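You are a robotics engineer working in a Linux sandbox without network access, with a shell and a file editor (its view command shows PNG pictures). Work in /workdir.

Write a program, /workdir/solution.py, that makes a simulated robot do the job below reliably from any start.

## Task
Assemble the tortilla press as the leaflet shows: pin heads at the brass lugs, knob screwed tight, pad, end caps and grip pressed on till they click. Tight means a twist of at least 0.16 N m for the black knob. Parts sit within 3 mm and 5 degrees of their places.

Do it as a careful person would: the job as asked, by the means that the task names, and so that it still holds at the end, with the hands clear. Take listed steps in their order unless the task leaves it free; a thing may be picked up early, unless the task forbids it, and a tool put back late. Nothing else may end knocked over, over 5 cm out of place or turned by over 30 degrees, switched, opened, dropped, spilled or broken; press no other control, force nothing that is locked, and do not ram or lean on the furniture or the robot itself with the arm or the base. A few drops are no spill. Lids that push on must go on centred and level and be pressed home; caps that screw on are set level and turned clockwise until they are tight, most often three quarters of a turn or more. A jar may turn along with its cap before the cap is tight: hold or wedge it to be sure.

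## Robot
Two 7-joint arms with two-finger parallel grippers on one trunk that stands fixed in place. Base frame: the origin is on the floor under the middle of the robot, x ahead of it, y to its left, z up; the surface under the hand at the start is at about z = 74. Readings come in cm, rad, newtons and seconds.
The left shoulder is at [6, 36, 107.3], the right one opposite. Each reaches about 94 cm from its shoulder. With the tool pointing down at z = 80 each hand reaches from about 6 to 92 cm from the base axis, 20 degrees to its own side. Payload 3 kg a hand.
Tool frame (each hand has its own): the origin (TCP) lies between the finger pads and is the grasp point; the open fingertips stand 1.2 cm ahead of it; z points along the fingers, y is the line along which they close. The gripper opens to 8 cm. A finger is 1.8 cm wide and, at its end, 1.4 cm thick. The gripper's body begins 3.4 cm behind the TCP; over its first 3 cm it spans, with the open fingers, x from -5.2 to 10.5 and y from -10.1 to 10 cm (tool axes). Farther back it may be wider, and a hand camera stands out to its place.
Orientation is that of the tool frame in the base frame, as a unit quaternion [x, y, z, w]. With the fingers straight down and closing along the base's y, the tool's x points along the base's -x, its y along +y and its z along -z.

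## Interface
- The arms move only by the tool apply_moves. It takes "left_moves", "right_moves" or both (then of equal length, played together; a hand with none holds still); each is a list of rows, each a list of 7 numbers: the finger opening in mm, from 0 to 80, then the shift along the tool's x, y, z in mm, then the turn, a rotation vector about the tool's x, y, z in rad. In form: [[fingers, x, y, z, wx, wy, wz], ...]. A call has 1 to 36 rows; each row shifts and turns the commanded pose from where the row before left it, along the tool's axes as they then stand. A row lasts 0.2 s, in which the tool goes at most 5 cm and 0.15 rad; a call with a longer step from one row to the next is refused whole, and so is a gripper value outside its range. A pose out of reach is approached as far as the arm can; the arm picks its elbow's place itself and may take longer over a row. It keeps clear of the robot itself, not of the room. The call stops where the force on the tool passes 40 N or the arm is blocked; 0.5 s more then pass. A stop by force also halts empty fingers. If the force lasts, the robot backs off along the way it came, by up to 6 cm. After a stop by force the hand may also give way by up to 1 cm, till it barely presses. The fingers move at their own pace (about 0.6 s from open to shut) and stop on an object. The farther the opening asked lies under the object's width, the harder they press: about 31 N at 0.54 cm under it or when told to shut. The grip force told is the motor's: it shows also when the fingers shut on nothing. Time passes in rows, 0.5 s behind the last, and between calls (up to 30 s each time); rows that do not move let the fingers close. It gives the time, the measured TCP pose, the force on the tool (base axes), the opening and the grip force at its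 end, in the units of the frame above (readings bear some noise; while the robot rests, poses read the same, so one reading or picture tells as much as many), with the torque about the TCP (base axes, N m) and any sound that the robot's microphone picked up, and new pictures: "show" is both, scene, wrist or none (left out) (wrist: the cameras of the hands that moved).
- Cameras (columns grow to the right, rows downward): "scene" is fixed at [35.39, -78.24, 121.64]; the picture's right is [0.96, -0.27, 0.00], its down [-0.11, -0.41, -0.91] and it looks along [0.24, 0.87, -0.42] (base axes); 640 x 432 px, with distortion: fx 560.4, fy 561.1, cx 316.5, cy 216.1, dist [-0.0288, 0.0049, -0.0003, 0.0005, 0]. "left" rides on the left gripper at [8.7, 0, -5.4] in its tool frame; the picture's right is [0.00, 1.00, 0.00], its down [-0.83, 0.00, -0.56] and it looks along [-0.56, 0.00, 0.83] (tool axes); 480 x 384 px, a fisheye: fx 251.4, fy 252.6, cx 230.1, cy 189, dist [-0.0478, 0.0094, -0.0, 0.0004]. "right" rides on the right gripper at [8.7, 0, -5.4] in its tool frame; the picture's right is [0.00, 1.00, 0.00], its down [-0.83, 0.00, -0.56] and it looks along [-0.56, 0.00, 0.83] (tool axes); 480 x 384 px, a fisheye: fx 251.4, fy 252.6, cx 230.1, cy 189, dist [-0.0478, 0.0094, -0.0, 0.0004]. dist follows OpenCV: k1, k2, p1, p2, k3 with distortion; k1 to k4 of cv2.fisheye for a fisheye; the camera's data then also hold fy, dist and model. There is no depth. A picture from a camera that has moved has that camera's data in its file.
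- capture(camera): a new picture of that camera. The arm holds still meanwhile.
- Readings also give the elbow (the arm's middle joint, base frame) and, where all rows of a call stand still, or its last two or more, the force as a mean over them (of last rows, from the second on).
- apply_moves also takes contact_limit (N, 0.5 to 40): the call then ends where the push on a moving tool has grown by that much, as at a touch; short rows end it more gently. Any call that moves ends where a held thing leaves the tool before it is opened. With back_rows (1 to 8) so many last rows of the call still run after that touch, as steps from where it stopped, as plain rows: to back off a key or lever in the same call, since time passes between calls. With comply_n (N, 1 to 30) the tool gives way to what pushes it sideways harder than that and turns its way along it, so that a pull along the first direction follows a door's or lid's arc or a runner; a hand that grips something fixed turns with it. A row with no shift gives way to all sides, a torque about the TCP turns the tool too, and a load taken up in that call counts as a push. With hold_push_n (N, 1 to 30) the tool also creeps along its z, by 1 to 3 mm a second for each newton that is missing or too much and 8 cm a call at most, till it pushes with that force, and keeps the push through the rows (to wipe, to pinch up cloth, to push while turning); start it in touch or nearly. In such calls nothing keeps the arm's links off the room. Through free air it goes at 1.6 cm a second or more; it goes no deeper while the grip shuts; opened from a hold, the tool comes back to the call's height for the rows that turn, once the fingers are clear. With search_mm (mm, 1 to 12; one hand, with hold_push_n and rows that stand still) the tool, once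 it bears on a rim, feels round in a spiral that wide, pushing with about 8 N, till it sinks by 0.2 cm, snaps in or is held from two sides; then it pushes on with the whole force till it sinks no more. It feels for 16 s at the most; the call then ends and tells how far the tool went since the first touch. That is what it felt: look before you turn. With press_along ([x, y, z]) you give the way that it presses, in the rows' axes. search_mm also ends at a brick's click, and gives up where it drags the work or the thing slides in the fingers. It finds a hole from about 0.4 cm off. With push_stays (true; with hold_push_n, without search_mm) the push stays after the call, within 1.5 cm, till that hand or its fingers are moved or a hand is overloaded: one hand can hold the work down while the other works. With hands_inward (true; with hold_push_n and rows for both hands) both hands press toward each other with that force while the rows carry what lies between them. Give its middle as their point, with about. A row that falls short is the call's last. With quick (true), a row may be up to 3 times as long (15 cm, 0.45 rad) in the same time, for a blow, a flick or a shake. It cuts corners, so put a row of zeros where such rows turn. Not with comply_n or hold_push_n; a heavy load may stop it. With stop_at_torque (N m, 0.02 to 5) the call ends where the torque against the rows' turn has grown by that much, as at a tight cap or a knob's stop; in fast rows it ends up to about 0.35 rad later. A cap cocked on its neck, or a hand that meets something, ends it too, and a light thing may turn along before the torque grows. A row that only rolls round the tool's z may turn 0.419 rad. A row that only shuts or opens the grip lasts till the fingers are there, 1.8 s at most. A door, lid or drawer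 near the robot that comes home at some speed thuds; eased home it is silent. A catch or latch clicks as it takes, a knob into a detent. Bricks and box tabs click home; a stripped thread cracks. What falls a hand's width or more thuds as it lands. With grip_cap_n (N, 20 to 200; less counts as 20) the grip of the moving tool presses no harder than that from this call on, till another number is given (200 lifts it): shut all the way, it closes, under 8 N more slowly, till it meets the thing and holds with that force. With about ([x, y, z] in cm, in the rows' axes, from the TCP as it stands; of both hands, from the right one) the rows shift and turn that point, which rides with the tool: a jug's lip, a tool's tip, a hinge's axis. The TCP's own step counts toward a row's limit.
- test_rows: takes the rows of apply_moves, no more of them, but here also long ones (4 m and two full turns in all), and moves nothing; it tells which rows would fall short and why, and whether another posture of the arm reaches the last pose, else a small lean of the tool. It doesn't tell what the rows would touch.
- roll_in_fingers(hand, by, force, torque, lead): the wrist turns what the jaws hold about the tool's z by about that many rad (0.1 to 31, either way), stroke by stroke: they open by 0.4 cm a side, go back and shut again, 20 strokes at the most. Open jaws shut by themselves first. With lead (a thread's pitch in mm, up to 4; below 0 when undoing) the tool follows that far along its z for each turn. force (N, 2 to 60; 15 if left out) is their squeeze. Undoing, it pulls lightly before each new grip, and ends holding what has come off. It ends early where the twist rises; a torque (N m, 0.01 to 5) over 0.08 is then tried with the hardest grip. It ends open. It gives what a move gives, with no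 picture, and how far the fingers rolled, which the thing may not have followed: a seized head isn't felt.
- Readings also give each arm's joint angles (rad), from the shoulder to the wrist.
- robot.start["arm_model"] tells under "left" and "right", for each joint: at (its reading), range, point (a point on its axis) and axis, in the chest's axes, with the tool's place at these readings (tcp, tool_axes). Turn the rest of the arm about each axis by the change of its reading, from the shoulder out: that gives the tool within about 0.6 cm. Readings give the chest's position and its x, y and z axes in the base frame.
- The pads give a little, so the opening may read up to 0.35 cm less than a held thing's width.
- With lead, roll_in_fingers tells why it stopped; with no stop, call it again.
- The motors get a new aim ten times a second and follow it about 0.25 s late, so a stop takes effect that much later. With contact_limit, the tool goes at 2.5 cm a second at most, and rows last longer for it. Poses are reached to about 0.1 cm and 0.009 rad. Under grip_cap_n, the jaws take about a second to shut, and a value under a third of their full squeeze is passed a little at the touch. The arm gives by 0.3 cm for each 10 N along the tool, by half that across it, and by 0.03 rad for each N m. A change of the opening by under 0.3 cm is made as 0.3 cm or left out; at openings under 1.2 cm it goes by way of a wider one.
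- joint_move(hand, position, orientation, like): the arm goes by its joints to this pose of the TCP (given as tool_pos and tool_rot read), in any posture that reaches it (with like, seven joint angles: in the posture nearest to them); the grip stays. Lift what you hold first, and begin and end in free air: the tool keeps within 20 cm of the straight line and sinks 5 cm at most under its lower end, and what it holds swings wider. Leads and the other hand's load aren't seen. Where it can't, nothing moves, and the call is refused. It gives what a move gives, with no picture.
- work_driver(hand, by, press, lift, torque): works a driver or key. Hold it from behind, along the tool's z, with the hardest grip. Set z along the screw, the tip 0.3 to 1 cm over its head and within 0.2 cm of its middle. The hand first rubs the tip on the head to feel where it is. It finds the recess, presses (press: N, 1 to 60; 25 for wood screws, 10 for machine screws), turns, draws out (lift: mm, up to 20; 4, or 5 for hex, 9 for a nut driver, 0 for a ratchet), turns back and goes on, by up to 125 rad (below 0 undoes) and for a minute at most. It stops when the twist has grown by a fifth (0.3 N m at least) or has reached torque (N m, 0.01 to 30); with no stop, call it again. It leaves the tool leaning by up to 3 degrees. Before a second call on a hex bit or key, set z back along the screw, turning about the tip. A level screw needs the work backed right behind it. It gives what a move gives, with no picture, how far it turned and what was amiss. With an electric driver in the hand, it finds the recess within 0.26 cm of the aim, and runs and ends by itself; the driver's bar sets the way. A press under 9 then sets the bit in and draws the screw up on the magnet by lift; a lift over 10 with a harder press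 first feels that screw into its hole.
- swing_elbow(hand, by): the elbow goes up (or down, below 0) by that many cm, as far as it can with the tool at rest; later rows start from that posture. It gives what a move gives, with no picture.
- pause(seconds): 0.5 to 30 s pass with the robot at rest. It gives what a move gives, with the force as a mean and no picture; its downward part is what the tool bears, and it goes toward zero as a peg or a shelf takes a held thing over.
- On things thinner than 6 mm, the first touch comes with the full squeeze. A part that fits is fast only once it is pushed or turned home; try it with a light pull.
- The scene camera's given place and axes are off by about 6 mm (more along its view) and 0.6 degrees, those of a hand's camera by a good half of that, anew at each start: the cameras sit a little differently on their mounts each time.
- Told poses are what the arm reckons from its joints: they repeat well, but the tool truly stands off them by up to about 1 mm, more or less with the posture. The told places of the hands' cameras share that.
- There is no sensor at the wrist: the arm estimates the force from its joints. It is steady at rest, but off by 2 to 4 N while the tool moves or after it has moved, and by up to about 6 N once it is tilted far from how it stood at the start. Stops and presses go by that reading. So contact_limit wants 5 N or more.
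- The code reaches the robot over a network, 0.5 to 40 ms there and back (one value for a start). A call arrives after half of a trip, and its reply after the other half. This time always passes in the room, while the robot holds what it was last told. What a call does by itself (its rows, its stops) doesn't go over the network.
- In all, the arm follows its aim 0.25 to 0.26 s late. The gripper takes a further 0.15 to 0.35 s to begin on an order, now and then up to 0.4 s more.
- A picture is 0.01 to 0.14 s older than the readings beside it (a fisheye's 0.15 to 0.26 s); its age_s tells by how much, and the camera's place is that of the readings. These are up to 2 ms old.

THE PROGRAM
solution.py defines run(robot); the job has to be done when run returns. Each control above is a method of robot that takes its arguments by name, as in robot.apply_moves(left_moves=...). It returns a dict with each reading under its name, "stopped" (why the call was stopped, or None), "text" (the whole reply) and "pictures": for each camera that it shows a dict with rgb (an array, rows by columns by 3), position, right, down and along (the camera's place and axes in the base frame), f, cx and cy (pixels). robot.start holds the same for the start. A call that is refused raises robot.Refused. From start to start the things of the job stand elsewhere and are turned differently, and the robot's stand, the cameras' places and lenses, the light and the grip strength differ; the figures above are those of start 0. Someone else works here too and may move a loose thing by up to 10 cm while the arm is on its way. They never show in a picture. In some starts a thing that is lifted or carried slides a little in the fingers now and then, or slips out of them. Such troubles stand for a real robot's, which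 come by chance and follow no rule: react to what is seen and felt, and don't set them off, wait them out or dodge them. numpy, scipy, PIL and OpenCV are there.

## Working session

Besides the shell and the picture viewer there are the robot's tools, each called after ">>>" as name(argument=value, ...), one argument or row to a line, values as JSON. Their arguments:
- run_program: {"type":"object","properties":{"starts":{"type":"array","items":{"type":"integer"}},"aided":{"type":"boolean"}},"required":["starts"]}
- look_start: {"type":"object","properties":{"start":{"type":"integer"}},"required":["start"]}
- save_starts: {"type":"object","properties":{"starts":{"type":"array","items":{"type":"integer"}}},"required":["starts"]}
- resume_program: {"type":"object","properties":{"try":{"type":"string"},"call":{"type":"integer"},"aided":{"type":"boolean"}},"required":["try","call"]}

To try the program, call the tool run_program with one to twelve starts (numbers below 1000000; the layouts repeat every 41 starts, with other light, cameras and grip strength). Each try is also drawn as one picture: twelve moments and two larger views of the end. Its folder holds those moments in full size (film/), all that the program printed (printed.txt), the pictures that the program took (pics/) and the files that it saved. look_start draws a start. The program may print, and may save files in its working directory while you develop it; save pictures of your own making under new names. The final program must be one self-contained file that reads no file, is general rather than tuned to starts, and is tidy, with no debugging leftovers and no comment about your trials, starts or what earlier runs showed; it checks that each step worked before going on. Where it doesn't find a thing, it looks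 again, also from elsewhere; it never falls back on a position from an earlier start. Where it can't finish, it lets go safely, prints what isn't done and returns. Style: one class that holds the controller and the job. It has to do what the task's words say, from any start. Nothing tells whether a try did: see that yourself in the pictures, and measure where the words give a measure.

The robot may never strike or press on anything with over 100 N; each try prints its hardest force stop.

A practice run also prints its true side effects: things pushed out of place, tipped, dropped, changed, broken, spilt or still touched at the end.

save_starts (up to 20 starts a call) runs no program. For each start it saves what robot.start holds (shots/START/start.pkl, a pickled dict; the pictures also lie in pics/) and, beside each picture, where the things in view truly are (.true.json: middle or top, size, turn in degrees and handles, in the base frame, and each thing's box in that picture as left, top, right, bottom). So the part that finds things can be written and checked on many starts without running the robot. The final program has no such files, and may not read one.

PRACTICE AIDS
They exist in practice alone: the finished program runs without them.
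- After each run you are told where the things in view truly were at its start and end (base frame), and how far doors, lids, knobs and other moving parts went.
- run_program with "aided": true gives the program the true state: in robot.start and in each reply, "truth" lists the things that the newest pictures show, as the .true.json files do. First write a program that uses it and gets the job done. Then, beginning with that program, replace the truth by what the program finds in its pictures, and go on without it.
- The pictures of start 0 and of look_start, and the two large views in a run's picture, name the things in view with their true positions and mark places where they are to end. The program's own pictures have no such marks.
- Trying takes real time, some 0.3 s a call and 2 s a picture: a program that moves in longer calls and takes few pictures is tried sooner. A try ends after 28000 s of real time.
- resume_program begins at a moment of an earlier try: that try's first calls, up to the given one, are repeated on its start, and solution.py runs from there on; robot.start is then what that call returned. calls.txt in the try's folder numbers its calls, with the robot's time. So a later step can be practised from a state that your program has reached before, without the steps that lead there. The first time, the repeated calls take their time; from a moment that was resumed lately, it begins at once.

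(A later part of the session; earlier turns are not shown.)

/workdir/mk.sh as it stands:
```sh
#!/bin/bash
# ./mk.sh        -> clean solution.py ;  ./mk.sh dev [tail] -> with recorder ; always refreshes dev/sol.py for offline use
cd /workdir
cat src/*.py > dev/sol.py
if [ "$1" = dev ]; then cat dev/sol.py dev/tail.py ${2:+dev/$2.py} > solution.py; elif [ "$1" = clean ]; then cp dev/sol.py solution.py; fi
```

```bash
cd /workdir && for s in 834 840 847 850; do echo == $s; awk '/do_step 3 pad/{p=1} /do_step 4/{p=0} p' runs/043_start$s/log.txt | grep -v "joint t" | cut -c1-170 | head -60; done
```

```text
== 834
> do_step 3 pad @247
 > locate pad @247
  find pad v046 | share 0.79 at [49.93 22.78 75.4 ] h -19 up 1.00 err [ 0.03 -0.02 -0.  ] dyaw -0.5 tilt 0
 > pick left pad @258
  track pad ['v047'] share 0.76 err [ 0.04 -0.01 -0.  ] dyaw -0.7 tilt 0
  .264 l apply {'contact_limit': 9} at [49.94 22.83 77.08] F [-1.4, -0.6, 0.5] op 3.74
  fingers l 0.0 2.23
 > line_up pad @266
  hold v048 share 0.61 [-0.02  0.01 -0.04 -0.02  0.94  0.  ] err [-0.03 -0.01  0.04] dyaw -179.8 tilt 0
  measure lid ['v048'] share 0.71 misfit [-0.    0.02 -0.    0.    0.    0.07] err [-0.05 -0.05 -0.  ] dyaw 0.4 tilt 0
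  press ['v048'] share 0.68 at [57.76  0.6 ] 44.3 err [-0.04 -0.    0.  ] dyaw -0.7 tilt 0
  .272 l apply {'contact_limit': 9} at [57.46  0.31 83.68] F [-1.5, 1.2, 1.5] op 2.23
  hold v049 share 0.66 [-0.03  0.01 -0.03  0.03  0.66  0.01] err [-0.07 -0.01  0.04] dyaw -179.8 tilt 1
  measure lid ['v048', 'v049'] share 0.73 misfit [ 0.01  0.02 -0.    0.    0.    0.03] err [-0.05 -0.03 -0.  ] dyaw 0.5 tilt 0
  press ['v048', 'v049'] share 0.65 at [57.74  0.61] 44.4 err [-0.06  0.01  0.  ] dyaw -0.6 tilt 0
 > push_on pad @274
  .275 l apply {'hold_push_n': 28, 'search_mm': 3} at [57.15  0.36 81.15] F [-1.6, -0.1, 1.1] op 2.23 the left tool went since the first touch: [-0.26, 0.09, 0.01] stoppe
 short_by 0.20
 !! SETBACK the pad didn't go home
> recover @277
 > locate press @277
  hold v050 share 0.67 [-0.04  0.01 -0.03  0.09  1.42 -0.02] err [-0.01 -0.02  0.01] dyaw 179.3 tilt 0
  hold v051 share 0.77 [-0.04 -0.01 -0.03  0.17  0.32 -0.06] err [0.01 0.01 0.01] dyaw 179.6 tilt 0
  find press v051 | share 0.67 at [57.54  0.69 75.4 ] h 45 up 1.00 err [-0.16 -0.01  0.  ] dyaw 1.2 tilt 0
 measure lid ['v050', 'v051'] share 0.73 misfit [-0.09  0.14 -0.    0.    0.    0.83] err [-0.03  0.01 -0.  ] dyaw 0.2 tilt 0
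 press ['v050', 'v051'] share 0.65 at [57.7   0.64] 44.4 err [ 0.   -0.06  0.  ] dyaw 0.4 tilt 0
> do_step 3 pad @283
 > line_up pad @283
  hold v052 share 0.63 [-0.05  0.01 -0.02  0.09  1.07 -0.04] err [ 0.   -0.01  0.02] dyaw 179.3 tilt 0
  measure lid ['v052'] share 0.71 misfit [-0.11  0.19 -0.    0.    0.    1.18] err [-0.06 -0.02 -0.  ] dyaw 0.3 tilt 0
  press ['v052'] share 0.67 at [57.72  0.61] 44.2 err [ 0.02 -0.09  0.  ] dyaw 0.2 tilt 0
  .289 l apply {'contact_limit': 9} at [57.21  0.31 83.72] F [-1.2, 0.3, 0.6] op 2.23
  hold v053 share 0.67 [-0.05  0.01 -0.02  0.01  0.49 -0.02] err [-0.03 -0.03  0.05] dyaw 179.5 tilt 1
  measure lid ['v052', 'v053'] share 0.73 misfit [-0.1   0.17 -0.    0.    0.    1.31] err [-0.05 -0.   -0.  ] dyaw 0.5 tilt 0
  press ['v052', 'v053'] share 0.62 at [57.7   0.63] 44.2 err [ 0.   -0.07  0.  ] dyaw 0.2 tilt 0
 > push_on pad @291
  .292 l apply {'hold_push_n': 28, 'search_mm': 3} at [57.29  0.55 81.01] F [-2.5, 0.0, 0.1] op 2.23 the left tool went since the first touch: [0.06, 0.21, -0.11] heard: 
 fingers l 2.9 2.93
 .294 l apply {'contact_limit': 7} at [57.33  0.71 84.57] F [-1.6, 0.4, -0.9] op 2.93
 > inspect pad @294
  measure lid ['v054', 'v055'] share 0.65 misfit [ 0.11  0.22 -0.    0.    0.    1.33] err [-0.02  0.   -0.  ] dyaw -0.4 tilt 0
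  press ['v054', 'v055'] share 0.67 at [57.72  0.65] 44.3 err [0.02 0.05 0.  ] dyaw 0.3 tilt 0
  measure pad ['v054', 'v055'] share 0.87 misfit [ 0.01  0.    0.06  0.2   0.1  -0.07] err [-0.    0.04  0.04] dyaw -179.5 tilt 0
 > set_right lid @302
  press ['v056'] share 0.78 at [57.68  0.73] 44.3 err [-0.02  0.13  0.  ] dyaw 0.3 tilt 0
  measure lid ['v056'] share 0.71 misfit [ 0.07  0.26 -0.    0.    0.    1.29] err [-0.11  0.09 -0.  ] dyaw -0.4 tilt 0
  .312 r apply {'contact_limit': 9} at [60.56  3.59 80.51] F [0.5, 0.1, 0.1] op 4.0
  fingers r 0.0 1.58
  .314 r apply {'contact_limit': 9} at [60.52  3.52 80.49] F [0.5, 2.0, 1.2] op 1.58
  fingers r 2.5 2.48
  .316 r apply {'contact_limit': 7} at [60.45  3.56 84.04] F [2.5, -0.1, -1.4] op 2.48
 > inspect lid @316
  press ['v057', 'v058'] share 0.65 at [57.69  0.71] 44.4 err [-0.01  0.11  0.  ] dyaw 0.4 tilt 0
  measure lid ['v057', 'v058'] share 0.65 misfit [-0.02 -0.01 -0.    0.    0.    0.04] err [-0.1   0.03 -0.  ] dyaw 0.4 tilt 0
== 840
> do_step 3 pad @361
 > locate pad @361
  find pad v064 | share 0.72 at [53.44 17.58 75.15] h -92 up -0.00 err [-0.06 -0.09  0.05] dyaw 178.1 tilt 90
 > tip_over pad @372
  > move_aside pad @372
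   > pick left pad @372
    track pad ['v065'] share 0.48 err [-0.04 -0.11  0.05] dyaw 177.9 tilt 90
    .378 l apply {'contact_limit': 9} at [52.27 17.59 75.53] F [1.5, -1.7, -0.9] op 4.48
    fingers l 0.0 3.0
   > put_down @380
    hold v066 share 0.75 [-0.53 -0.    0.34 68.87 68.96 69.49] err [ 0.02 -0.05  0.02] dyaw -81.1 tilt 90
    .385 l apply {'contact_limit': 6} at [62.07 38.19 76.93] F [1.7, -1.2, -0.1] op 3.0 stopped in row 17 (left hand): the force on the tool changed by as much as was ask
    fingers l 3.9 3.89
    .387 l apply {'contact_limit': 7} at [62.01 38.2  80.41] F [1.7, 0.1, -0.5] op 3.89
 > locate pad @387
  find pad v068 | share 0.74 at [60.92 38.03 76.55] h 98 up -0.00 err [ 0.01 -0.04  0.05] dyaw 178.0 tilt 90
 > tip_over pad @395
  > pick left pad @395
   track pad ['v069'] share 0.85 err [ 0.04 -0.07  0.05] dyaw 177.9 tilt 90
   .401 l apply {'contact_limit': 9} at [62.08 38.13 77.13] F [1.1, 1.4, -0.2] op 4.48
   fingers l 0.0 3.0
  > put_down @403
   hold v070 share 0.81 [-0.82 -0.    0.03 33.02 33.06 85.53] err [-0.02 -0.05  0.01] dyaw -0.1 tilt 18
   .408 l apply {'contact_limit': 6} at [62.06 38.11 77.11] F [3.7, 0.3, -0.6] op 3.0 stopped in row 17 (left hand): the force on the tool changed by as much as was asked
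   fingers l 3.9 3.89
   .410 l apply {'contact_limit': 7} at [60.58 37.92 80.35] F [1.9, -1.2, -1.2] op 3.89
 > locate pad @410
  find pad v072 | share 0.78 at [62.45 38.14 75.4 ] h -262 up 1.00 err [ 0.05 -0.06 -0.  ] dyaw -0.5 tilt 0
 > pick left pad @418
  track pad ['v073'] share 0.75 err [ 0.06 -0.03 -0.  ] dyaw -0.1 tilt 0
  .422 l apply {'contact_limit': 9} at [62.48 38.16 77.17] F [1.0, 0.2, -1.0] op 3.81
  fingers l 0.0 2.24
 > line_up pad @424
  hold v074 share 0.62 [ 0.05  0.01 -0.05 -0.14  0.12  0.02] err [-0.03 -0.02  0.04] dyaw 0.5 tilt 1
  measure lid ['v074'] share 0.65 misfit [ 0.08  0.04 -0.    0.    0.   -0.11] err [-0.07 -0.11 -0.  ] dyaw -0.3 tilt 0
  press ['v074'] share 0.63 at [60.37 -0.24] 55.8 err [-0.03 -0.14  0.  ] dyaw -0.2 tilt 0
  .430 l apply {'contact_limit': 9} at [60.11 -0.55 83.67] F [-0.1, 0.5, -0.2] op 2.24
  hold v075 share 0.65 [ 0.04  0.01 -0.07 -0.09  0.03  0.03] err [ 0.04 -0.02  0.06] dyaw 0.5 tilt 1
  measure lid ['v074', 'v075'] share 0.64 misfit [ 0.08  0.05 -0.    0.    0.   -0.15] err [-0.07 -0.1  -0.  ] dyaw -0.4 tilt 0
  press ['v074', 'v075'] share 0.62 at [60.38 -0.24] 55.8 err [-0.02 -0.14  0.  ] dyaw -0.2 tilt 0
 > push_on pad @432
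  .433 l apply {'hold_push_n': 28, 'search_mm': 3} at [59.83 -0.61 81.09] F [8.7, 0.0, 6.2] op 2.24 the left tool went since the first touch: [-0.29, -0.05, -0.01]
 short_by 0.18
 !! SETBACK the pad didn't go home
> recover @435
 > locate press @435
  hold v076 share 0.60 [ 0.03  0.01 -0.08 -0.11  1.58  0.03] err [0.02 0.05 0.04] dyaw 0.7 tilt 0
  hold v077 share 0.74 [ 0.02  0.01 -0.08 -0.1   1.42  0.04] err [-0.13 -0.19 -0.03] dyaw -0.1 tilt 0
  find press v077 | share 0.57 at [59.99 -0.05 75.4 ] h 58 up 1.00 err [-0.41  0.05  0.  ] dyaw 1.8 tilt 0
 measure lid ['v076', 'v077'] share 0.62 misfit [-0.11  0.38 -0.    0.    0.    2.39] err [-0.02 -0.14 -0.  ] dyaw -0.2 tilt 0
 press ['v076', 'v077'] share 0.61 at [60.37 -0.18] 55.4 err [-0.03 -0.08  0.  ] dyaw -0.6 tilt 0
> do_step 3 pad @441
 > line_up pad @441
  hold v078 share 0.65 [ 0.02  0.01  0.05 -0.1   1.42  0.03] err [-0.01 -0.05  0.03] dyaw -0.0 tilt 0
  measure lid ['v078'] share 0.63 misfit [-0.03  0.42 -0.    0.    0.    2.2 ] err [-0.04 -0.09 -0.  ] dyaw -0.2 tilt 0
  press ['v078'] share 0.61 at [60.34 -0.21] 55.6 err [-0.06 -0.11  0.  ] dyaw -0.4 tilt 0
  .447 l apply {'contact_limit': 9} at [59.69 -0.39 83.8 ] F [1.4, -0.3, -0.9] op 2.21
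  hold v079 share 0.59 [ 0.01  0.    0.06 -0.22  0.27  0.04] err [-0.01  0.    0.05] dyaw -0.0 tilt 1
  measure lid ['v078', 'v079'] share 0.64 misfit [-0.05  0.43 -0.    0.    0.    2.2 ] err [-0.05 -0.1  -0.  ] dyaw -0.2 tilt 0
  press ['v078', 'v079'] share 0.61 at [60.35 -0.21] 55.6 err [-0.05 -0.11  0.  ] dyaw -0.4 tilt 0
== 847
> do_step 3 pad @239
 > locate pad @239
  find pad v049 | share 0.79 at [46.55 17.79 75.4 ] h 77 up 1.00 err [ 0.05 -0.01  0.  ] dyaw 179.5 tilt 0
 > pick right pad @250
  track pad ['v050'] share 0.82 err [0.05 0.01 0.  ] dyaw 179.6 tilt 0
  .259 r apply {'contact_limit': 9} at [46.6  17.86 77.13] F [-0.8, 0.9, 2.0] op 3.8
  fingers r 0.0 2.21
 > line_up pad @261
  hold v051 share 0.74 [ 0.06 -0.02 -0.03 -0.1   0.37 -0.06] err [-0.06  0.03  0.05] dyaw 179.6 tilt 0
  measure lid ['v051'] share 0.62 misfit [ 0.01 -0.02 -0.    0.    0.    0.05] err [-0.01  0.02 -0.  ] dyaw 0.3 tilt 0
  press ['v051'] share 0.60 at [52.73  3.6 ] 45.3 err [-0.07  0.1   0.  ] dyaw 0.3 tilt 0
  .267 r apply {'contact_limit': 9} at [52.42  3.31 83.68] F [-1.6, 0.3, 2.4] op 2.21
  hold v052 share 0.80 [ 0.06 -0.02 -0.02 -0.16 -0.93 -0.05] err [ 0.   -0.04  0.02] dyaw -179.9 tilt 1
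  measure lid ['v051', 'v052'] share 0.63 misfit [ 0.02  0.   -0.    0.    0.    0.23] err [-0.    0.01 -0.  ] dyaw 0.4 tilt 0
  press ['v051', 'v052'] share 0.62 at [52.75  3.58] 45.1 err [-0.05  0.08  0.  ] dyaw 0.1 tilt 0
 > push_on pad @269
  .270 r apply {'hold_push_n': 28, 'search_mm': 3} at [52.41  3.09 81.2 ] F [-0.2, 1.7, -0.4] op 2.21 the right tool went since the first touch: [-0.07, -0.23, 0.02] stop
 short_by 0.24
 !! SETBACK the pad didn't go home
> recover @272
 > locate press @272
  hold v053 share 0.75 [ 0.06 -0.03 -0.01  0.03 -0.41 -0.05] err [-0.    0.05  0.05] dyaw -179.9 tilt 0
  hold v054 share 0.57 [ 0.06 -0.01  0.05 -0.1  -1.2  -0.04] err [-0.04 -0.    0.02] dyaw -179.8 tilt 0
  find press v054 | share 0.60 at [52.71  3.38 75.4 ] h 45 up 1.00 err [ 0.01 -0.12  0.  ] dyaw -0.1 tilt 0
 measure lid ['v053', 'v054'] share 0.64 misfit [-0.1  -0.1  -0.    0.    0.   -0.25] err [ 0.03  0.   -0.  ] dyaw -0.1 tilt 0
 press ['v053', 'v054'] share 0.50 at [52.71  3.51] 45.1 err [0.01 0.01 0.  ] dyaw 0.1 tilt 0
> do_step 3 pad @278
 > line_up pad @278
  hold v055 share 0.76 [ 0.06 -0.03 -0.02 -0.21  0.23 -0.08] err [ 0.01 -0.04  0.07] dyaw 179.6 tilt 0
  measure lid ['v055'] share 0.62 misfit [-0.15 -0.1  -0.    0.    0.   -0.33] err [ 0.02  0.03 -0.  ] dyaw -0.2 tilt 0
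  press ['v055'] share 0.61 at [52.73  3.58] 45.1 err [0.03 0.08 0.  ] dyaw 0.1 tilt 0
  .284 r apply {'contact_limit': 9} at [52.39  3.1  83.67] F [-1.1, 0.4, 1.6] op 2.21
  hold v056 share 0.80 [ 0.06 -0.03 -0.01 -0.26 -0.83 -0.06] err [-0.04  0.05  0.  ] dyaw 179.6 tilt 0
  measure lid ['v055', 'v056'] share 0.62 misfit [-0.12 -0.09 -0.    0.    0.   -0.34] err [ 0.03  0.04 -0.  ] dyaw -0.2 tilt 0
  press ['v055', 'v056'] share 0.66 at [52.73  3.56] 45.2 err [0.03 0.06 0.  ] dyaw 0.2 tilt 0
 > push_on pad @286
  .287 r apply {'hold_push_n': 28, 'search_mm': 3} at [52.46  3.39 81.05] F [-1.0, -1.3, 0.5] op 2.24 the right tool went since the first touch: [0.03, 0.26, -0.12] heard
 fingers r 2.9 2.94
 .289 r apply {'contact_limit': 7} at [52.46  3.43 84.45] F [-1.4, -1.4, -0.5] op 2.94
 > inspect pad @289
  measure lid ['v057', 'v058'] share 0.59 misfit [ 0.13  0.05 -0.    0.    0.    0.28] err [ 0.   -0.03 -0.  ] dyaw 0.3 tilt 0
  press ['v057', 'v058'] share 0.62 at [52.71  3.52] 45.0 err [0.01 0.02 0.  ] dyaw -0.0 tilt 0
  measure pad ['v057', 'v058'] share 0.83 misfit [ 0.    0.    0.05 -0.    0.04 -0.03] err [ 0.02 -0.    0.03] dyaw -179.8 tilt 0
== 850
> do_step 3 pad @350
 > locate pad @350
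  find pad v066 | share 0.76 at [40.85 19.6  75.4 ] h 27 up 1.00 err [ 0.05 -0.   -0.  ] dyaw 179.3 tilt 0
 > pick left pad @358
  track pad ['v067'] share 0.77 err [ 0.05 -0.01 -0.  ] dyaw 179.6 tilt 0
  .367 l apply {'contact_limit': 9} at [40.85 19.57 77.11] F [0.6, 0.9, -0.4] op 3.7
  fingers l 0.0 2.24
 > line_up pad @369
  hold v068 share 0.57 [ 0.01  0.01 -0.01 -0.13  0.33 -0.01] err [-0.01 -0.05  0.  ] dyaw -179.9 tilt 0
  measure lid ['v068'] share 0.66 misfit [ 0.02  0.01 -0.    0.    0.   -0.1 ] err [-0.09 -0.06 -0.  ] dyaw 0.0 tilt 0
  press ['v068'] share 0.57 at [47.94  5.21] 78.1 err [0.04 0.01 0.  ] dyaw 0.1 tilt 0
  .375 l apply {'contact_limit': 9} at [47.84  4.73 83.68] F [0.0, 1.2, 0.6] op 2.24
  hold v069 share 0.74 [ 0.    0.01 -0.02 -0.04 -0.3  -0.03] err [0.04 0.02 0.01] dyaw -179.9 tilt 0
  measure lid ['v068', 'v069'] share 0.63 misfit [-0.   -0.01 -0.    0.    0.   -0.28] err [-0.08 -0.07 -0.  ] dyaw -0.2 tilt 0
  press ['v068', 'v069'] share 0.58 at [47.93  5.22] 78.1 err [0.03 0.02 0.  ] dyaw 0.1 tilt 0
 > push_on pad @377
  .378 l apply {'hold_push_n': 28, 'search_mm': 3} at [47.86  4.9  81.14] F [-8.3, -5.5, 9.7] op 2.24 the left tool went since the first touch: [-0.04, 0.22, 0.0]
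 short_by 0.18
 !! SETBACK the pad didn't go home
> recover @380
 > locate press @380
  hold v070 share 0.66 [ 0.    0.01 -0.01 -0.06  0.4  -0.03] err [-0.03 -0.06 -0.  ] dyaw -179.3 tilt 0
  hold v071 share 0.75 [-0.    0.01 -0.02  0.07  1.28 -0.04] err [-0.05  0.03 -0.  ] dyaw -179.4 tilt 0
  find press v071 | share 0.57 at [48.16  5.32 75.4 ] h 77 up 1.00 err [0.16 0.02 0.  ] dyaw -0.6 tilt 0
 measure lid ['v070', 'v071'] share 0.62 misfit [ 0.11 -0.17 -0.    0.    0.   -0.81] err [ 0.03 -0.06 -0.  ] dyaw -0.6 tilt 0
 press ['v070', 'v071'] share 0.63 at [47.98  5.25] 78.2 err [-0.02 -0.05  0.  ] dyaw 0.2 tilt 0
> do_step 3 pad @386
 > line_up pad @386
  hold v072 share 0.59 [-0.    0.01 -0.01  0.09  0.37 -0.03] err [-0.   -0.07 -0.  ] dyaw -179.8 tilt 0
  measure lid ['v072'] share 0.67 misfit [ 0.13 -0.15 -0.    0.    0.   -0.64] err [ 0.01 -0.05 -0.  ] dyaw -0.5 tilt 0
  press ['v072'] share 0.56 at [47.97  5.24] 78.2 err [-0.03 -0.06  0.  ] dyaw 0.2 tilt 0
  .392 l apply {'contact_limit': 9} at [48.03  4.86 83.76] F [0.4, 0.2, 0.9] op 2.24
  hold v073 share 0.77 [-0.    0.01 -0.01  0.21 -0.21 -0.02] err [ 0.03 -0.06 -0.03] dyaw -179.3 tilt 0
  measure lid ['v072', 'v073'] share 0.65 misfit [ 0.13 -0.16 -0.    0.    0.   -0.65] err [ 0.01 -0.05 -0.  ] dyaw -0.5 tilt 0
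  press ['v072', 'v073'] share 0.57 at [47.96  5.24] 78.2 err [-0.04 -0.06  0.  ] dyaw 0.2 tilt 0
 > push_on pad @394
  .395 l apply {'hold_push_n': 28, 'search_mm': 3} at [47.73  4.78 81.03] F [-1.0, 1.0, 0.5] op 2.24 the left tool went since the first touch: [-0.34, -0.01, -0.11] heard
 fingers l 2.9 2.94
 .397 l apply {'contact_limit': 7} at [47.7   4.79 84.52] F [-0.3, 0.3, -0.9] op 2.94
 > inspect pad @397
  measure lid ['v074', 'v075'] share 0.59 misfit [ 0.01  0.12 -0.    0.    0.    0.76] err [ 0.06 -0.   -0.  ] dyaw -0.0 tilt 0
  press ['v074', 'v075'] share 0.62 at [47.97  5.26] 78.2 err [-0.03 -0.04  0.  ] dyaw 0.2 tilt 0
  measure pad ['v074', 'v075'] share 0.83 misfit [-0.    0.01  0.02 -0.05 -0.05 -0.18] err [ 0.04 -0.   -0.  ] dyaw -179.2 tilt 0
 > set_right lid @405
  press ['v076'] share 0.81 at [48.01  5.29] 78.2 err [ 0.01 -0.01  0.  ] dyaw 0.2 tilt 0
  measure lid ['v076'] share 0.66 misfit [-0.04  0.17 -0.    0.    0.    0.49] err [ 0.04 -0.   -0.  ] dyaw -0.3 tilt 0
  .414 r apply {'contact_limit': 9} at [48.82  9.22 80.56] F [1.0, -0.1, 1.1] op 4.0
  fingers r 0.0 1.59
  .416 r apply {'contact_limit': 9} at [48.82  9.16 80.58] F [-0.6, -2.0, 4.1] op 1.59
  fingers r 2.5 2.48
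  .418 r apply {'contact_limit': 7} at [48.86  9.23 84.  ] F [1.2, 1.0, -0.6] op 2.48
 > inspect lid @418
  press ['v077', 'v078'] share 0.63 at [47.97  5.23] 78.2 err [-0.03 -0.07  0.  ] dyaw 0.2 tilt 0
  measure lid ['v077', 'v078'] share 0.60 misfit [ 0.07 -0.06 -0.    0.    0.    0.07] err [ 0.04 -0.09 -0.  ] dyaw 0.3 tilt 0
```

```bash
cd /workdir && cat src/d_job.py
```

```text
# ---------------------------------------------------------------- the robot at work

TRIES = 16                               # how often a step is begun before the job is given up
SQUEEZED = 7.35                          # the fingers' opening over a pin's head and its clicked cap
PIN_AIMS = (0, 0), (2, 0), (-1.5, 0), (4, 0), (-3.5, 0), (1, 1.5), (1, -1.5), (6, 0)     # a pin's droop and swerve
CAP_AIMS = (0, 0.11), (0, 0.18), (0, 0.04), (0.08, 0.11), (-0.08, 0.11)     # beside and over the pin's axis
GRIP_AIMS = (0, 0), (0, 0.25), (0, -0.25), (0.25, 0), (-0.25, 0)


class PressAssembly:
    """Moves the arms, keeps track of the parts and does the job."""

    def __init__(self, robot):
        self.robot, self.reading = robot, robot.start
        self.aim = {hand: self.tool(hand) for hand in SIDE}
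        self.fingers = dict.fromkeys(SIDE, 8.0)
        self.mount = {hand: fit_mount(self.reading["pictures"][hand], self.tool(hand), hand) for hand in SIDE}
        self.board = self.press = self.held = None
        self.loose, self.fitted, self.cradles = [], [], []
        self.clicks, self.fallen = 0, set()

    # ------------------------------------------------------------ moving

    def tool(self, hand):
        turned = Rotation.from_quat(self.reading[f"{hand}_tool_rot"]).as_rotvec()
        return twist(np.r_[self.reading[f"{hand}_tool_pos"], turned])

    def opening(self, hand):
        return self.reading[f"{hand}_opening"]

    def holds(self, hand):
        return self.held is not None and self.held.hand == hand

    def command(self, control, **arguments):
        try:
            self.reading = getattr(self.robot, control)(**arguments)
        except self.robot.Refused as refusal:
            raise RuntimeError("the robot refused a move") from refusal
        self.clicks += "snap" in self.reading["text"]

    def take_note(self, hand, aim, may_touch=False):
        """Keeps track of the commanded pose after a move, and raises what went wrong in it."""
        lag, stop = untwist(inv(aim) @ self.tool(hand)), self.reading["stopped"]
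        on_aim = not stop and norm(lag[:3]) < 0.15 and norm(lag[3:]) < 0.01
        self.aim[hand] = aim @ twist(0.3 * lag) if on_aim else self.tool(hand)
        if "left the tool" in self.reading["text"]:
            if self.held:
                self.fallen.add(self.held.part.name)
            self.lose_hold()
            raise RuntimeError("a part slipped out of the fingers")
        if "out of reach" in self.reading["text"] or (stop and not may_touch):
            raise RuntimeError(f"the {hand} arm was held up")
        return bool(stop)

    def drive(self, hand, path, pace=4.5, **options):
        """Moves the tool through poses, at most pace cm a row. Tells whether it ended at a touch."""
        poses = [self.aim[hand]]
        for goal in path:
            start, way = poses[-1], untwist(inv(poses[-1]) @ goal)
            count = int(max(norm(way[:3]) / pace, norm(way[3:]) / 0.12)) + 1
            poses += [start @ twist(way * (k + 1) / count) for k in range(count)]
        for first in range(0, len(poses) - 1, 36):
            leg = poses[first:first + 37]
            rows = [np.r_[self.fingers[hand], untwist(inv(a) @ b)] for a, b in zip(leg, leg[1:])]
            rows = np.round(rows * np.repeat([10, 1], [4, 3]), 6).tolist()
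            self.command("apply_moves", **{f"{hand}_moves": rows}, **options)
            if self.take_note(hand, leg[-1], may_touch=bool(options)):
                return True
        return False

    def set_fingers(self, hand, opening):
        self.fingers[hand] = min(opening, 8.0)
        self.drive(hand, [self.aim[hand]] * 2)
        return self.opening(hand)

    def home_in(self, hand, goal):
        """Works off what friction in the joints leaves of a move."""
        self.drive(hand, [goal], 1.0)
        for _ in range(4):
            if norm((self.tool(hand) - goal)[:3, 3]) > 0.07:
                self.aim[hand] = self.tool(hand)
                self.drive(hand, [goal])

    def travel(self, hand, goal, alone=True):
        """Goes to a pose over the top of all things. Long ways are taken by the joints, which keeps the elbow in."""
        if alone and apart(self.aim[OTHER[hand]], PARK[OTHER[hand]]) > 2:
            self.travel(OTHER[hand], PARK[OTHER[hand]], alone=False)
        start = self.aim[hand]
        load = carry(self.held.hold, self.held.part.kind.shape.corners) if self.holds(hand) else [(0, 0, 1.5)]
        far = apart(start, goal) > 12 or norm(untwist(inv(start) @ goal)[3:]) > 0.5
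        lowest = np.vstack([load, CAMERA_EDGE])
        hang = max(-(lowest @ pose[Z, :3]).min() + 8 * (1 + pose[Z, Z]) for pose in (start, goal))
        height = BOARD + 9.6 + 2 * far + hang
        up, over = (shift(z=max(height - pose[Z, 3], 0)) @ pose for pose in (start, goal))
        if far:
            self.drive(hand, [up], 3.0)
            self.command("joint_move", hand=hand, position=over[:3, 3].tolist(), like=posture(hand, over),
                         orientation=Rotation.from_matrix(over[:3, :3]).as_quat().tolist())
            self.take_note(hand, over)
        self.drive(hand, [goal] if far else [up, over, goal], 3.0)

    def rise(self, hand):
        self.drive(hand, [shift(z=4) @ self.aim[hand]], 1.2)

    def easiest(self, tools, opening):
        """The hand, and the index among these tool poses, that is the least trouble."""
        efforts = np.array([effort(hand, tools, self.board) for hand in SIDE]) + crowding(tools, opening, self.posts())
        which, index = np.unravel_index(efforts.argmin(), efforts.shape)
        return list(SIDE)[which], index

    # ------------------------------------------------------------ looking

    def bodies(self, but=None):
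        """The shapes and poses of the known things that aren't in a hand."""
        return [(part.kind.shape, part.pose) for part in [self.press, *self.loose] if part and part is not but]

    def posts(self, but=None):
        parts = [part for part in [self.press, *self.loose] if part and part is not but]
        return np.vstack([np.zeros((0, 4)), *(posts_at(part.kind.posts, part.pose) for part in parts), *self.cradles])

    def view(self, hand):
        picture, tool = self.reading["pictures"][hand], self.tool(hand)
        if self.opening(hand) > 7.95 and self.mount[hand].share < 0.75:
            self.mount[hand] = max(self.mount[hand], fit_mount(picture, tool, hand), key=lambda fit: fit.share)
        return make_view(picture, tool, self.mount[hand].pose, [(finger_shape(self.opening(hand)), tool)], hand)

    def look(self, hand):
        """A picture with the arm at rest. It also tells how a held part now sits in the fingers."""
        self.drive(hand, [self.aim[hand]] * 3, show="wrist")
        view = self.view(hand)
        if self.holds(hand):
            self.sense_hold(view)
            view.screens.append((self.held.part.kind.shape, self.tool(hand) @ self.held.hold))
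        return view

    def sense_hold(self, view):
        """A held part may sink between the fingers, or tilt."""
        tool, shape, others = self.tool(view.hand), self.held.part.kind.shape, self.bodies()
        tilted = [tool @ turn(Y, pitch) @ self.held.hold for pitch in range(-12, 13, 2)]
        slid = search([view], shape, tilted, lattice(1.2, 0.06, tool[:3, [Z]].T), others)
        fit = refit([view], shape, tool @ self.held.hold, slid[:2], HELD, tool, others)
        self.held.sure = fit.share > GLIMPSED and abs(self.opening(view.hand) - self.held.part.kind.width) < 0.15
        if fit.share > SEEN:
            self.held.hold = inv(tool) @ fit.pose

    def look_from(self, hand, tool):
        if not self.holds(hand):
            self.fingers[hand] = 8.0
        self.travel(hand, within_reach(hand, tool))
        return self.look(hand)

    def look_around(self, pose, height, hand=None):
        """Two pictures of a place from a height over the board, along and against its x axis."""
        hand = hand or (self.held.hand if self.held else "left" if pose[Y, 3] > 0 else "right")
        roll = wrist_roll(hand, self.aim[hand])
        tools = sorted(level(pose, BOARD + height) @ FLIPS, key=lambda tool: abs(wrist_roll(hand, tool) - roll))
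        return [self.look_from(hand, tool) for tool in tools]

    def sightings(self, kind, views, frame, half, height, masks):
        """The spots at a height over the table where the views show a kind of part's colour: their strength,
        their place and the two nearest views of one hand."""
        frame = level(frame, height + min(carry(kind.rests[0], kind.shape.centre)[Z], 2.4))
        for strength, point in spots(views, kind, frame, half, 0.25 if kind.shape.radius < 8 else 0.45, masks):
            showing = sorted((view for view in views if in_frame(view, project(view, UPRIGHT, point))),
                             key=lambda view: norm(view.camera[:3, 3] - point))
            if strength > 0.4 and showing and on_table(self.board, point, kind):
                yield min(strength, 1.3), point, [view for view in showing if view.hand == showing[0].hand][:2]

    def find(self, kind, views, frame, half, count=1, but=None, fallen=False):
        """Up to count fits of a kind of part within half of a frame, the surest first."""
        others, found = self.bodies(but), []
        views = [apart_from(view, [(SLAB, self.board), *others]) for view in views]
        sightings = list(islice(self.sightings(kind, views, frame, half, BOARD, others), count + 2 + fallen))
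        if fallen:
            masks = [(LUGS, self.press.pose), *others[1:]]
            masks += [(part.kind.shape, self.press.pose @ part.place) for part in self.fitted[1:]]
            sightings += islice(self.sightings(kind, views, frame, half, BOARD + 3, masks), count + 1)
        for strength, point, nearest in sightings:
            edge = inset(self.board, point)
            grounds = [BOARD] * int(edge > -1.5) + [TABLE] * int(edge < 1.5)
            fit = best_of(settle(nearest, kind, point, ground, others) for ground in grounds)
            room = elbow_room(np.zeros((1, 4)), shift(*point), self.posts(but))
            if fallen and min(room, abs(edge)) < kind.shape.radius:
                leaning = prop_up(nearest, kind, point, others)
                fit = leaning if leaning.share > max(1.15 * fit.share, PLAIN) else fit
            if fit.share > (SEEN if kind.shape.radius < 8 else GLIMPSED) and fit.ends > 0.2:
                found.append((fit.share * strength, fit))
        fits = []
        for _, fit in sorted(found, key=lambda pair: -pair[0]):
            if all(norm(carry(fit.pose - other.pose, kind.shape.centre)) > 1.5 for other in fits):
                fits.append(fit)
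        return fits[:count]

    def find_board(self):
        """Finds the board in the first pictures, or else from other places."""
        views = [self.view(hand) for hand in SIDE]
        guesses = [shift(*move + (60, 0, BOARD)) @ turn(Z, yaw) for move in lattice(24, 8) for yaw in range(-8, 9, 2)]
        for ahead in (42, 58, None):
            likely = search(views, SLAB, guesses, lattice(4, 0.5))[:20]
            fit = best_of(refine(views, SLAB, pose, LYING) for pose in likely)
            if fit.share > SEEN:
                self.board = level(fit.pose, BOARD)
                return views
            if ahead:
                views += [self.look_from(hand, shift(ahead, 18 * side, 106) @ DOWN) for hand, side in SIDE.items()]
        raise RuntimeError("the board is nowhere to be seen")

    def survey(self, views=(), thorough=False):
        """Finds the press and the parts still to be fitted; while any is missing it looks from more places."""
        views, wanted = list(views), [step.name for step in STEPS[len(self.fitted) + bool(self.held):]]
        names = sorted(set(wanted), key=lambda name: (-np.prod(KINDS[name].outline), name))
        for ahead, yaw in ((-10, 0), (2, 0), (-4, 80), (-4, -80)):
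            views += [self.look_from(hand, self.board @ shift(ahead, aside, 19) @ turn(Z, yaw) @ DOWN)
                      for hand, aside in (("left", 3), ("left", 29), ("right", -22))]
            if thorough and yaw >= 0:
                continue
            self.loose, press = [], self.press_kind()
            for fit in self.find(press, views, self.board, BOARD_HALF + 10, but=self.press):
                self.press = SimpleNamespace(name="press", kind=press, pose=fit.pose)
            for name in names:
                fits = self.find(KINDS[name], views, self.board, BOARD_HALF + 10, wanted.count(name),
                                 fallen=name in self.fallen)
                self.loose += [SimpleNamespace(name=name, kind=KINDS[name], pose=fit.pose) for fit in fits]
            if self.press and len(self.loose) == len(wanted):
                return
        if not self.press:
            raise RuntimeError("the base is nowhere to be seen")

    def track(self, part, views):
        """Refits a loose part that is about where it was."""
        shape, others = part.kind.shape, self.bodies(part)
        fit = refit(views, shape, part.pose, [hunt(views, shape, part.pose, others)], LYING, others=others)
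        if fit.share < SHOWING:
            raise RuntimeError(f"the {part.name} isn't where it was")
        part.pose = fit.pose

    def locate(self, part, hand=None):
        """Takes a close look at a loose part, following it if it has been moved."""
        for _ in range(3):
            middle = shift(*carry(part.pose, part.kind.shape.centre) - part.pose[:3, 3]) @ part.pose
            views = self.look_around(middle, 10 + part.kind.shape.radius / 2, hand)
            fits = self.find(part.kind, views, middle, (14, 14), but=part, fallen=part.name in self.fallen)
            if not fits:
                break
            part.pose = fits[0].pose
            if part.name in ("cap", "grip"):
                part.pose = hole_ahead(views, part.kind.shape, part.pose, self.bodies(part))
            askew = not part.kind.even and abs(part.pose[:3, X] @ level(middle, 0)[:3, Y]) > 0.6
            if norm(carry(part.pose, part.kind.shape.centre)[:2] - middle[:2, 3]) < 2.5 and not askew:
                return views
        self.survey()
        raise RuntimeError(f"the {part.name} had to be searched for")

    def calibrate(self, hand):
        """Settles how a camera sits on its hand, by the base."""
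        views, mount = self.locate(self.press, hand), self.mount[hand].pose
        for view in views:
            view.camera = view.tool @ mount
        correction = true_up(views, self.press.kind.shape, self.press.pose)
        self.mount[hand] = SimpleNamespace(pose=correction @ mount, share=1.0)

    # ------------------------------------------------------------ the press so far

    def press_kind(self):
        """The base with all that is fitted to it, as one kind of part."""
        parts = [(KINDS["base"], UPRIGHT)] + [(part.kind, part.step.seat) for part in self.fitted]
< truncated lines 269-472 >

    def place_base(self):
        """Drags the base to where both arms can reach all of its joints."""
        for _ in range(7):
            plan = plan_drag(self.press.pose, self.board, self.loose, self.posts(self.press), len(self.fitted))
            if plan is None:
                return
            hand, grasp, poses = plan
            before = self.press.pose
            self.grasp(hand, self.press, grasp, 2 * LUG_SIDE)
            path = [shift(z=0.25) @ self.press.pose @ inv(before) @ pose @ grasp for pose in poses]
            snagged = self.drive(hand, path, 0.8, contact_limit=25)
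            self.drive(hand, [shift(z=-0.25) @ self.aim[hand]], 0.2, contact_limit=15)
            self.press.pose = level(self.tool(hand) @ inv(grasp), BOARD)
            self.let_go(hand, 2.0)
            self.track_press(self.locate(self.press))
            if snagged:
                self.survey()

    # ------------------------------------------------------------ fitting

    def seat_tool(self, step, back):
        """The tool's pose that puts the held part back cm short of its seat."""
        return self.press.pose @ self.seat(step) @ shift(*-step.way * back) @ inv(self.held.hold)

    def short_by(self, step):
        part = self.tool(self.held.hand) @ self.held.hold
        return -(inv(self.press.pose @ self.seat(step)) @ part)[:3, 3] @ step.way

    def line_up(self, step):
        """Brings the held part before its joint, looking at both from above and from close by."""
        hand, yaw = self.held.hand, heading(self.seat_tool(step, 0) @ DOWN)
        joint = carry(self.press.pose, step.joint[:3, 3])
        over = shift(*joint[:2], max(joint[Z] + 8, BOARD + 12.5)) @ turn(Z, yaw) @ DOWN
        over, aside = (self.seat_tool(step, 7) @ shift(6), 16) if step.name == "lid" else (over, 5)
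        tool = min((within_reach(hand, over @ shift(y=side * aside)) for side in (-1, 1)),
                   key=lambda tool: apart(tool, self.press.pose) - 2 * apart(tool, over) + tool[X, 3] / 4
                   + effort(hand, tool, self.board))
        views = [self.look_from(hand, tool)]
        self.track_press(views, step.host)
        self.travel(hand, shift(z=3.5) @ self.seat_tool(step, step.entry + 1.2))
        if self.drive(hand, [self.seat_tool(step, step.entry + 1.2)], 0.5, contact_limit=9):
            raise RuntimeError(f"the {step.name} met something on its way")
        self.track_press([*views, self.look(hand)], step.host)
        if not self.held.sure:
            raise RuntimeError(f"the {step.name} has shifted in the fingers")
        self.home_in(hand, self.seat_tool(step, step.entry + 0.3))

    def lower(self, step):
        """Lowers the lid or the lever between its lugs, swaying it so that it finds the gap."""
        hand, backs = self.held.hand, np.linspace(step.entry + 0.2, step.entry - 0.6, 33)
        path = [self.seat_tool(step, back) @ shift(y=0.2 * np.sin(k * np.pi / 4)) for k, back in enumerate(backs)]
        self.drive(hand, path)
        for _ in range(3):
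            self.drive(hand, [self.seat_tool(step, -0.5)], 0.12, contact_limit=7)
            if not 0.2 < self.short_by(step) < step.entry - 0.8:
                return

    def push_on(self, step):
        """Presses the pad onto the rib, or the knob onto its stud, feeling for the way in."""
        hand = self.held.hand
        self.drive(hand, [self.aim[hand]] * 3, hold_push_n=28 if step.name == "pad" else 8, search_mm=3)

    def slide_in(self, step):
        """Pushes a pin or the grip along its axis in stages, till it meets something."""
        hand = self.held.hand
        for back in [*np.arange(self.short_by(step) - 1.3, 0.8, -1.5), -0.1]:
            if self.drive(hand, [self.seat_tool(step, back)], 0.12, contact_limit=6):
                return

    def thread_pin(self, step):
        """Slides a pin through the lugs. Where it catches, the hand backs off and tilts it a little. A last look
        makes sure that it went in and didn't just push the press away."""
        hand, head = self.held.hand, self.held.hold @ shift(-1)
        for droop, swerve in PIN_AIMS:
            self.held.hold = head @ turn(Y, droop) @ turn(Z, swerve) @ shift(1)
            self.drive(hand, [self.seat_tool(step, min(self.short_by(step), step.entry) + 0.3)], 0.3)
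            self.slide_in(step)
            if self.short_by(step) < 0.4:
                self.track_press([self.look(hand)])
            if self.short_by(step) < 0.4:
                return

    def slip_on(self, step):
        """Slips a cap onto its pin. One that catches on the tip only pushes the loose pin back; then the cap's own
        back pushes the pin home again, and the hand aims a little differently."""
        hand, pin = self.held.hand, self.fitted[-1]
        for aside, up in CAP_AIMS:
            aim = shift(0, aside, -up)
            self.home_in(hand, self.seat_tool(step, step.entry + 0.3) @ aim)
            self.drive(hand, [self.seat_tool(step, -0.33) @ aim], 0.12, contact_limit=6)
            if self.measure(pin, [self.look(hand)]) and self.short_by(step) - self.misfit(pin)[X] < 0.075:
                return
            before, behind = (self.seat_tool(step, back) for back in (step.entry + 1, BEHIND_HEAD))
            self.drive(hand, [before, shift(z=3.5) @ before, shift(z=3.5) @ behind], 1.0)
            self.drive(hand, [behind, behind @ shift(-2.3)], 0.2, contact_limit=6)
            self.drive(hand, [behind], 0.5)
            self.line_up(step)
        self.held.sure = False
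        raise RuntimeError("the cap keeps missing its pin")

    def press_grip(self, step):
        """Slides the grip on and presses it till it clicks, while the other hand backs the press."""
        hand, hold, clicks = self.held.hand, self.held.hold, self.clicks
        for aside, up in GRIP_AIMS:
            self.held.hold = hold @ shift(0, aside, -up)
            self.home_in(hand, self.seat_tool(step, step.entry + 0.3))
            self.slide_in(step)
            if self.short_by(step) < step.entry - 1:
                break
        else:
            self.held.hold = hold
            return
        helper = OTHER[hand]
        stop = self.press.pose @ BACKSTOPS[backing(helper, self.press.pose, self.board, self.tool(hand)).argmin()]
        clear = shift(*self.press.pose[:3, X] * 0.7) @ stop
        self.fingers[helper] = 1.5
        self.travel(helper, shift(z=4) @ clear, alone=False)
        self.drive(helper, [clear, shift(*self.press.pose[:3, X] * -0.4) @ stop], 0.2, contact_limit=6)
        for back in np.arange(self.short_by(step) - 0.5, -3.5, -0.25):
            if self.clicks > clicks or norm(self.reading[f"{hand}_contact_force"]) > 36:
                break
            self.drive(hand, [self.seat_tool(step, back)], 0.1, contact_limit=40)
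        self.drive(helper, [clear, shift(z=5) @ clear], 1.0)

    def fit(self, step):
        """Puts the held part on its seat; backs off if it doesn't get there."""
        self.line_up(step)
        hand, part, clicks = self.held.hand, self.held.part, self.clicks
        try:
            {"lid": self.lower, "lever": self.lower, "pin": self.thread_pin, "cap": self.slip_on,
             "pad": self.push_on, "knob": self.push_on, "grip": self.press_grip}[step.name](step)
            part.fast = self.clicks > clicks
            if not part.fast and (step.name in ("pad", "grip") or self.short_by(step) > 0.4):
                raise RuntimeError(f"the {step.name} didn't go home")
        except RuntimeError:
            if self.held and -2.5 < self.short_by(step) < step.entry + 1:
                self.drive(hand, [self.seat_tool(step, step.entry + 1.2)], 0.4)
            raise
        self.held, part.step, part.place = None, step, self.seat(step)
        self.fitted.append(part)
        self.press.kind = self.press_kind()
        self.let_go(hand, 0.7)

    def reach_for(self, part, grasps, opening):
        """Brings the best hand over a fitted part and refits that. Gives the hand and its grasp."""
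        hand, index = self.easiest(self.press.pose @ part.place @ grasps, opening)
        self.fingers[hand] = opening
        self.travel(hand, self.press.pose @ part.place @ grasps[index] @ shift(z=-7.5))
        views = [self.look(hand)]
        self.track_press(views, part.step.host)
        for seen in self.fitted[-2:] if part.name == "cap" else [part]:
            self.measure(seen, views)
        return hand, grasps[index]

    def set_right(self, part):
        """Pinches the lid or the lever where it belongs, which centres it, and slides it along its length."""
        hand, grasp = self.reach_for(part, shift(*PLAY[part.name]) @ FLIPS, part.kind.width + 2.4)
        seat, along = self.press.pose @ part.step.seat, self.misfit(part)[X]
        self.close_on(hand, seat @ shift(along) @ grasp, part.kind.width)
        self.drive(hand, [seat @ grasp], 0.1, contact_limit=9)
        self.move_fitted(part, part.step.seat)
        self.let_go(hand)

    def crooked(self, part):
        """Whether the lid or the lever has swung aside, or lies so that its pin would miss it."""
        if part.name not in PLAY:
            return False
        off = carry(part.place, PLAY[part.name]) - carry(part.step.seat, PLAY[part.name])
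        return np.hypot(off[X] * (1.15 if part is self.fitted[-1] else 0.6), off[Y]) > 0.14

    def straighten(self):
        """Brings the lid and the lever back onto the base's centre line."""
        for part in self.fitted:
            for _ in range(4):
                if self.crooked(part):
                    self.set_right(part)
                    self.inspect(part)

    def click_cap(self, cap):
        """Squeezes the pin's head and the cap together between the fingers."""
        pin, clicks = self.fitted[-2], self.clicks
        hand, grasp = self.reach_for(cap, inv(cap.step.seat) @ cap.step.joint @ shift(0, 0.6, 0.2) @ FLIPS, 8.0)
        middle = (carry(pin.place, (-1.1, 0, 0))[Y] + carry(cap.place, (-0.9, 0, 0))[Y]) / 2
        tool = self.press.pose @ shift(y=middle - 0.6) @ cap.step.seat @ grasp
        self.home_in(hand, tool @ shift(z=-2.3))
        if self.drive(hand, [tool], 0.15, contact_limit=6):
            raise RuntimeError("a finger landed on the pin's head or on the cap")
        squeezed = self.set_fingers(hand, 0)
        cap.fast = self.clicks > clicks or abs(squeezed - SQUEEZED) < 0.12
        self.let_go(hand)

    def screw_knob(self, knob):
        """Rolls the knob down its stud until the twist shows that it is tight."""
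        hand, grasp = self.reach_for(knob, knob.kind.grasps, knob.kind.width + GAPE)
        tool = self.press.pose @ knob.place @ grasp
        self.close_on(hand, tool, knob.kind.width)
        for _ in range(9):
            self.command("roll_in_fingers", hand=hand, by=9, force=20, torque=0.25, lead=1)
            self.aim[hand], self.fingers[hand] = self.tool(hand), self.opening(hand)
            knob.fast = "rose to the torque" in self.reading["text"]
            if knob.fast:
                break
            self.drive(hand, [shift(z=(self.tool(hand) - tool)[Z, 3]) @ tool])
        self.rise(hand)

    def secure(self, part):
        """Checks the part that was fitted last, and makes it fast."""
        if not self.inspect(part) and not part.fast and part.name != "pin":
            part.pose = self.press.pose @ self.fitted.pop().place
            self.loose.insert(0, part)
            self.fallen.add(part.name)
            self.press.kind = self.press_kind()
            raise RuntimeError(f"the {part.name} isn't on its seat")
        if part.name in ("cap", "knob") and not part.fast:
            (self.click_cap if part.name == "cap" else self.screw_knob)(part)
            self.inspect(part)
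            if not part.fast or (part.name == "knob" and self.misfit(part)[Z] > -0.15):
                part.fast = False
                raise RuntimeError(f"the {part.name} isn't fast")
        self.straighten()

    def do_step(self, index):
        if len(self.fitted) <= index:
            if not self.held:
                self.straighten()
                self.take(STEPS[index])
            self.fit(STEPS[index])
        self.secure(self.fitted[index])

    # ------------------------------------------------------------ the job

    def clear_hands(self):
        """Frees the hands that hold no part and lifts both clear."""
        for hand in SIDE:
            low = self.aim[hand][Z, 3] < BOARD + 10
            if self.holds(hand) and self.opening(hand) > 0.8:
                self.drive(hand, [shift(z=4 * low) @ self.aim[hand]], 1.2)
            elif low or self.fingers[hand] == 0:
                self.let_go(hand, 0.9 if self.fingers[hand] == 0 else 0.4)

    def recover(self, attempt):
        """After a setback: looks where the press now is. A part in hand is put down if it blocks the view, sits
        badly or has failed again and again, or if the press has to be seen to first. One that can't be got hold of
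        may have been mistaken, so all is searched anew."""
        before = self.press.pose
        if not self.held and attempt % 4 == 3:
            self.survey(thorough=True)
        if self.held and (self.held.part.name == "lid" or not self.held.sure or attempt % 3 == 0):
            self.set_aside()
        self.track_press(self.locate(self.press), *PLAY)
        if self.held and (apart(before, self.press.pose) > 3 or self.crooked(self.fitted[-1])):
            self.set_aside()

    def persist(self, action, *arguments):
        for attempt in range(TRIES):
            try:
                if attempt:
                    self.clear_hands()
                if attempt and self.press:
                    with suppress(RuntimeError):
                        self.recover(attempt)
                return action(*arguments)
            except RuntimeError:
                if attempt == TRIES - 1:
                    raise

    def withdraw(self):
        """Puts down what is held and takes both hands away."""
        self.clear_hands()
        if self.held:
            self.set_aside()
        for hand in SIDE:
            self.travel(hand, PARK[hand], alone=False)

    def run(self):
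        done = 0
        try:
            self.persist(self.survey, self.find_board())
            self.cradles = [posts_at(CRADLE, part.pose) for part in self.loose if part.name == "pin"]
            for hand in SIDE:
                self.persist(self.calibrate, hand)
            for done in range(len(STEPS)):
                self.persist(self.do_step, done)
            print("The press is assembled.")
        except RuntimeError as setback:
            print(f"Stopped, as {setback}. Not done: {', '.join(step.name for step in STEPS[done:])}.")
        for _ in range(3):
            try:
                return self.withdraw()
            except RuntimeError as setback:
                print(f"The hands aren't clear yet, as {setback}.")


def run(robot):
    PressAssembly(robot).run()
```

```bash
cd /workdir && ./mk.sh clean && cp solution.py solution_043_clean.py && wc -l solution.py && python3 -c "import ast;ast.parse(open('solution.py').read())" && grep -n "truth\|open(\|savez\|imwrite\|\.save(" solution.py; head -30 solution.py; md5sum solution.py
```

```text
1586 solution.py
"""Assembles the tortilla press in the leaflet's order, guided by the two hand cameras.

Lengths are in cm and angles in degrees; a pose is a 4 x 4 matrix. Parts are found by fitting
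their edges to the pictures. A step that goes wrong raises RuntimeError and is taken up again.
"""
from contextlib import suppress
from itertools import islice, product
from types import SimpleNamespace

import cv2
import numpy as np
from numpy.linalg import inv, norm
from scipy.spatial.transform import Rotation

X, Y, Z = range(3)


# ---------------------------------------------------------------- poses and solids

def unit(v):
    return v / (norm(v, axis=-1, keepdims=True) + 1e-12)


def shift(x=0.0, y=0.0, z=0.0):
    pose = np.eye(4)
    pose[:3, 3] = x, y, z
    return pose


def twist(vector):
a1ce64ff1216f0471ef1e9f405d693a0  solution.py
```

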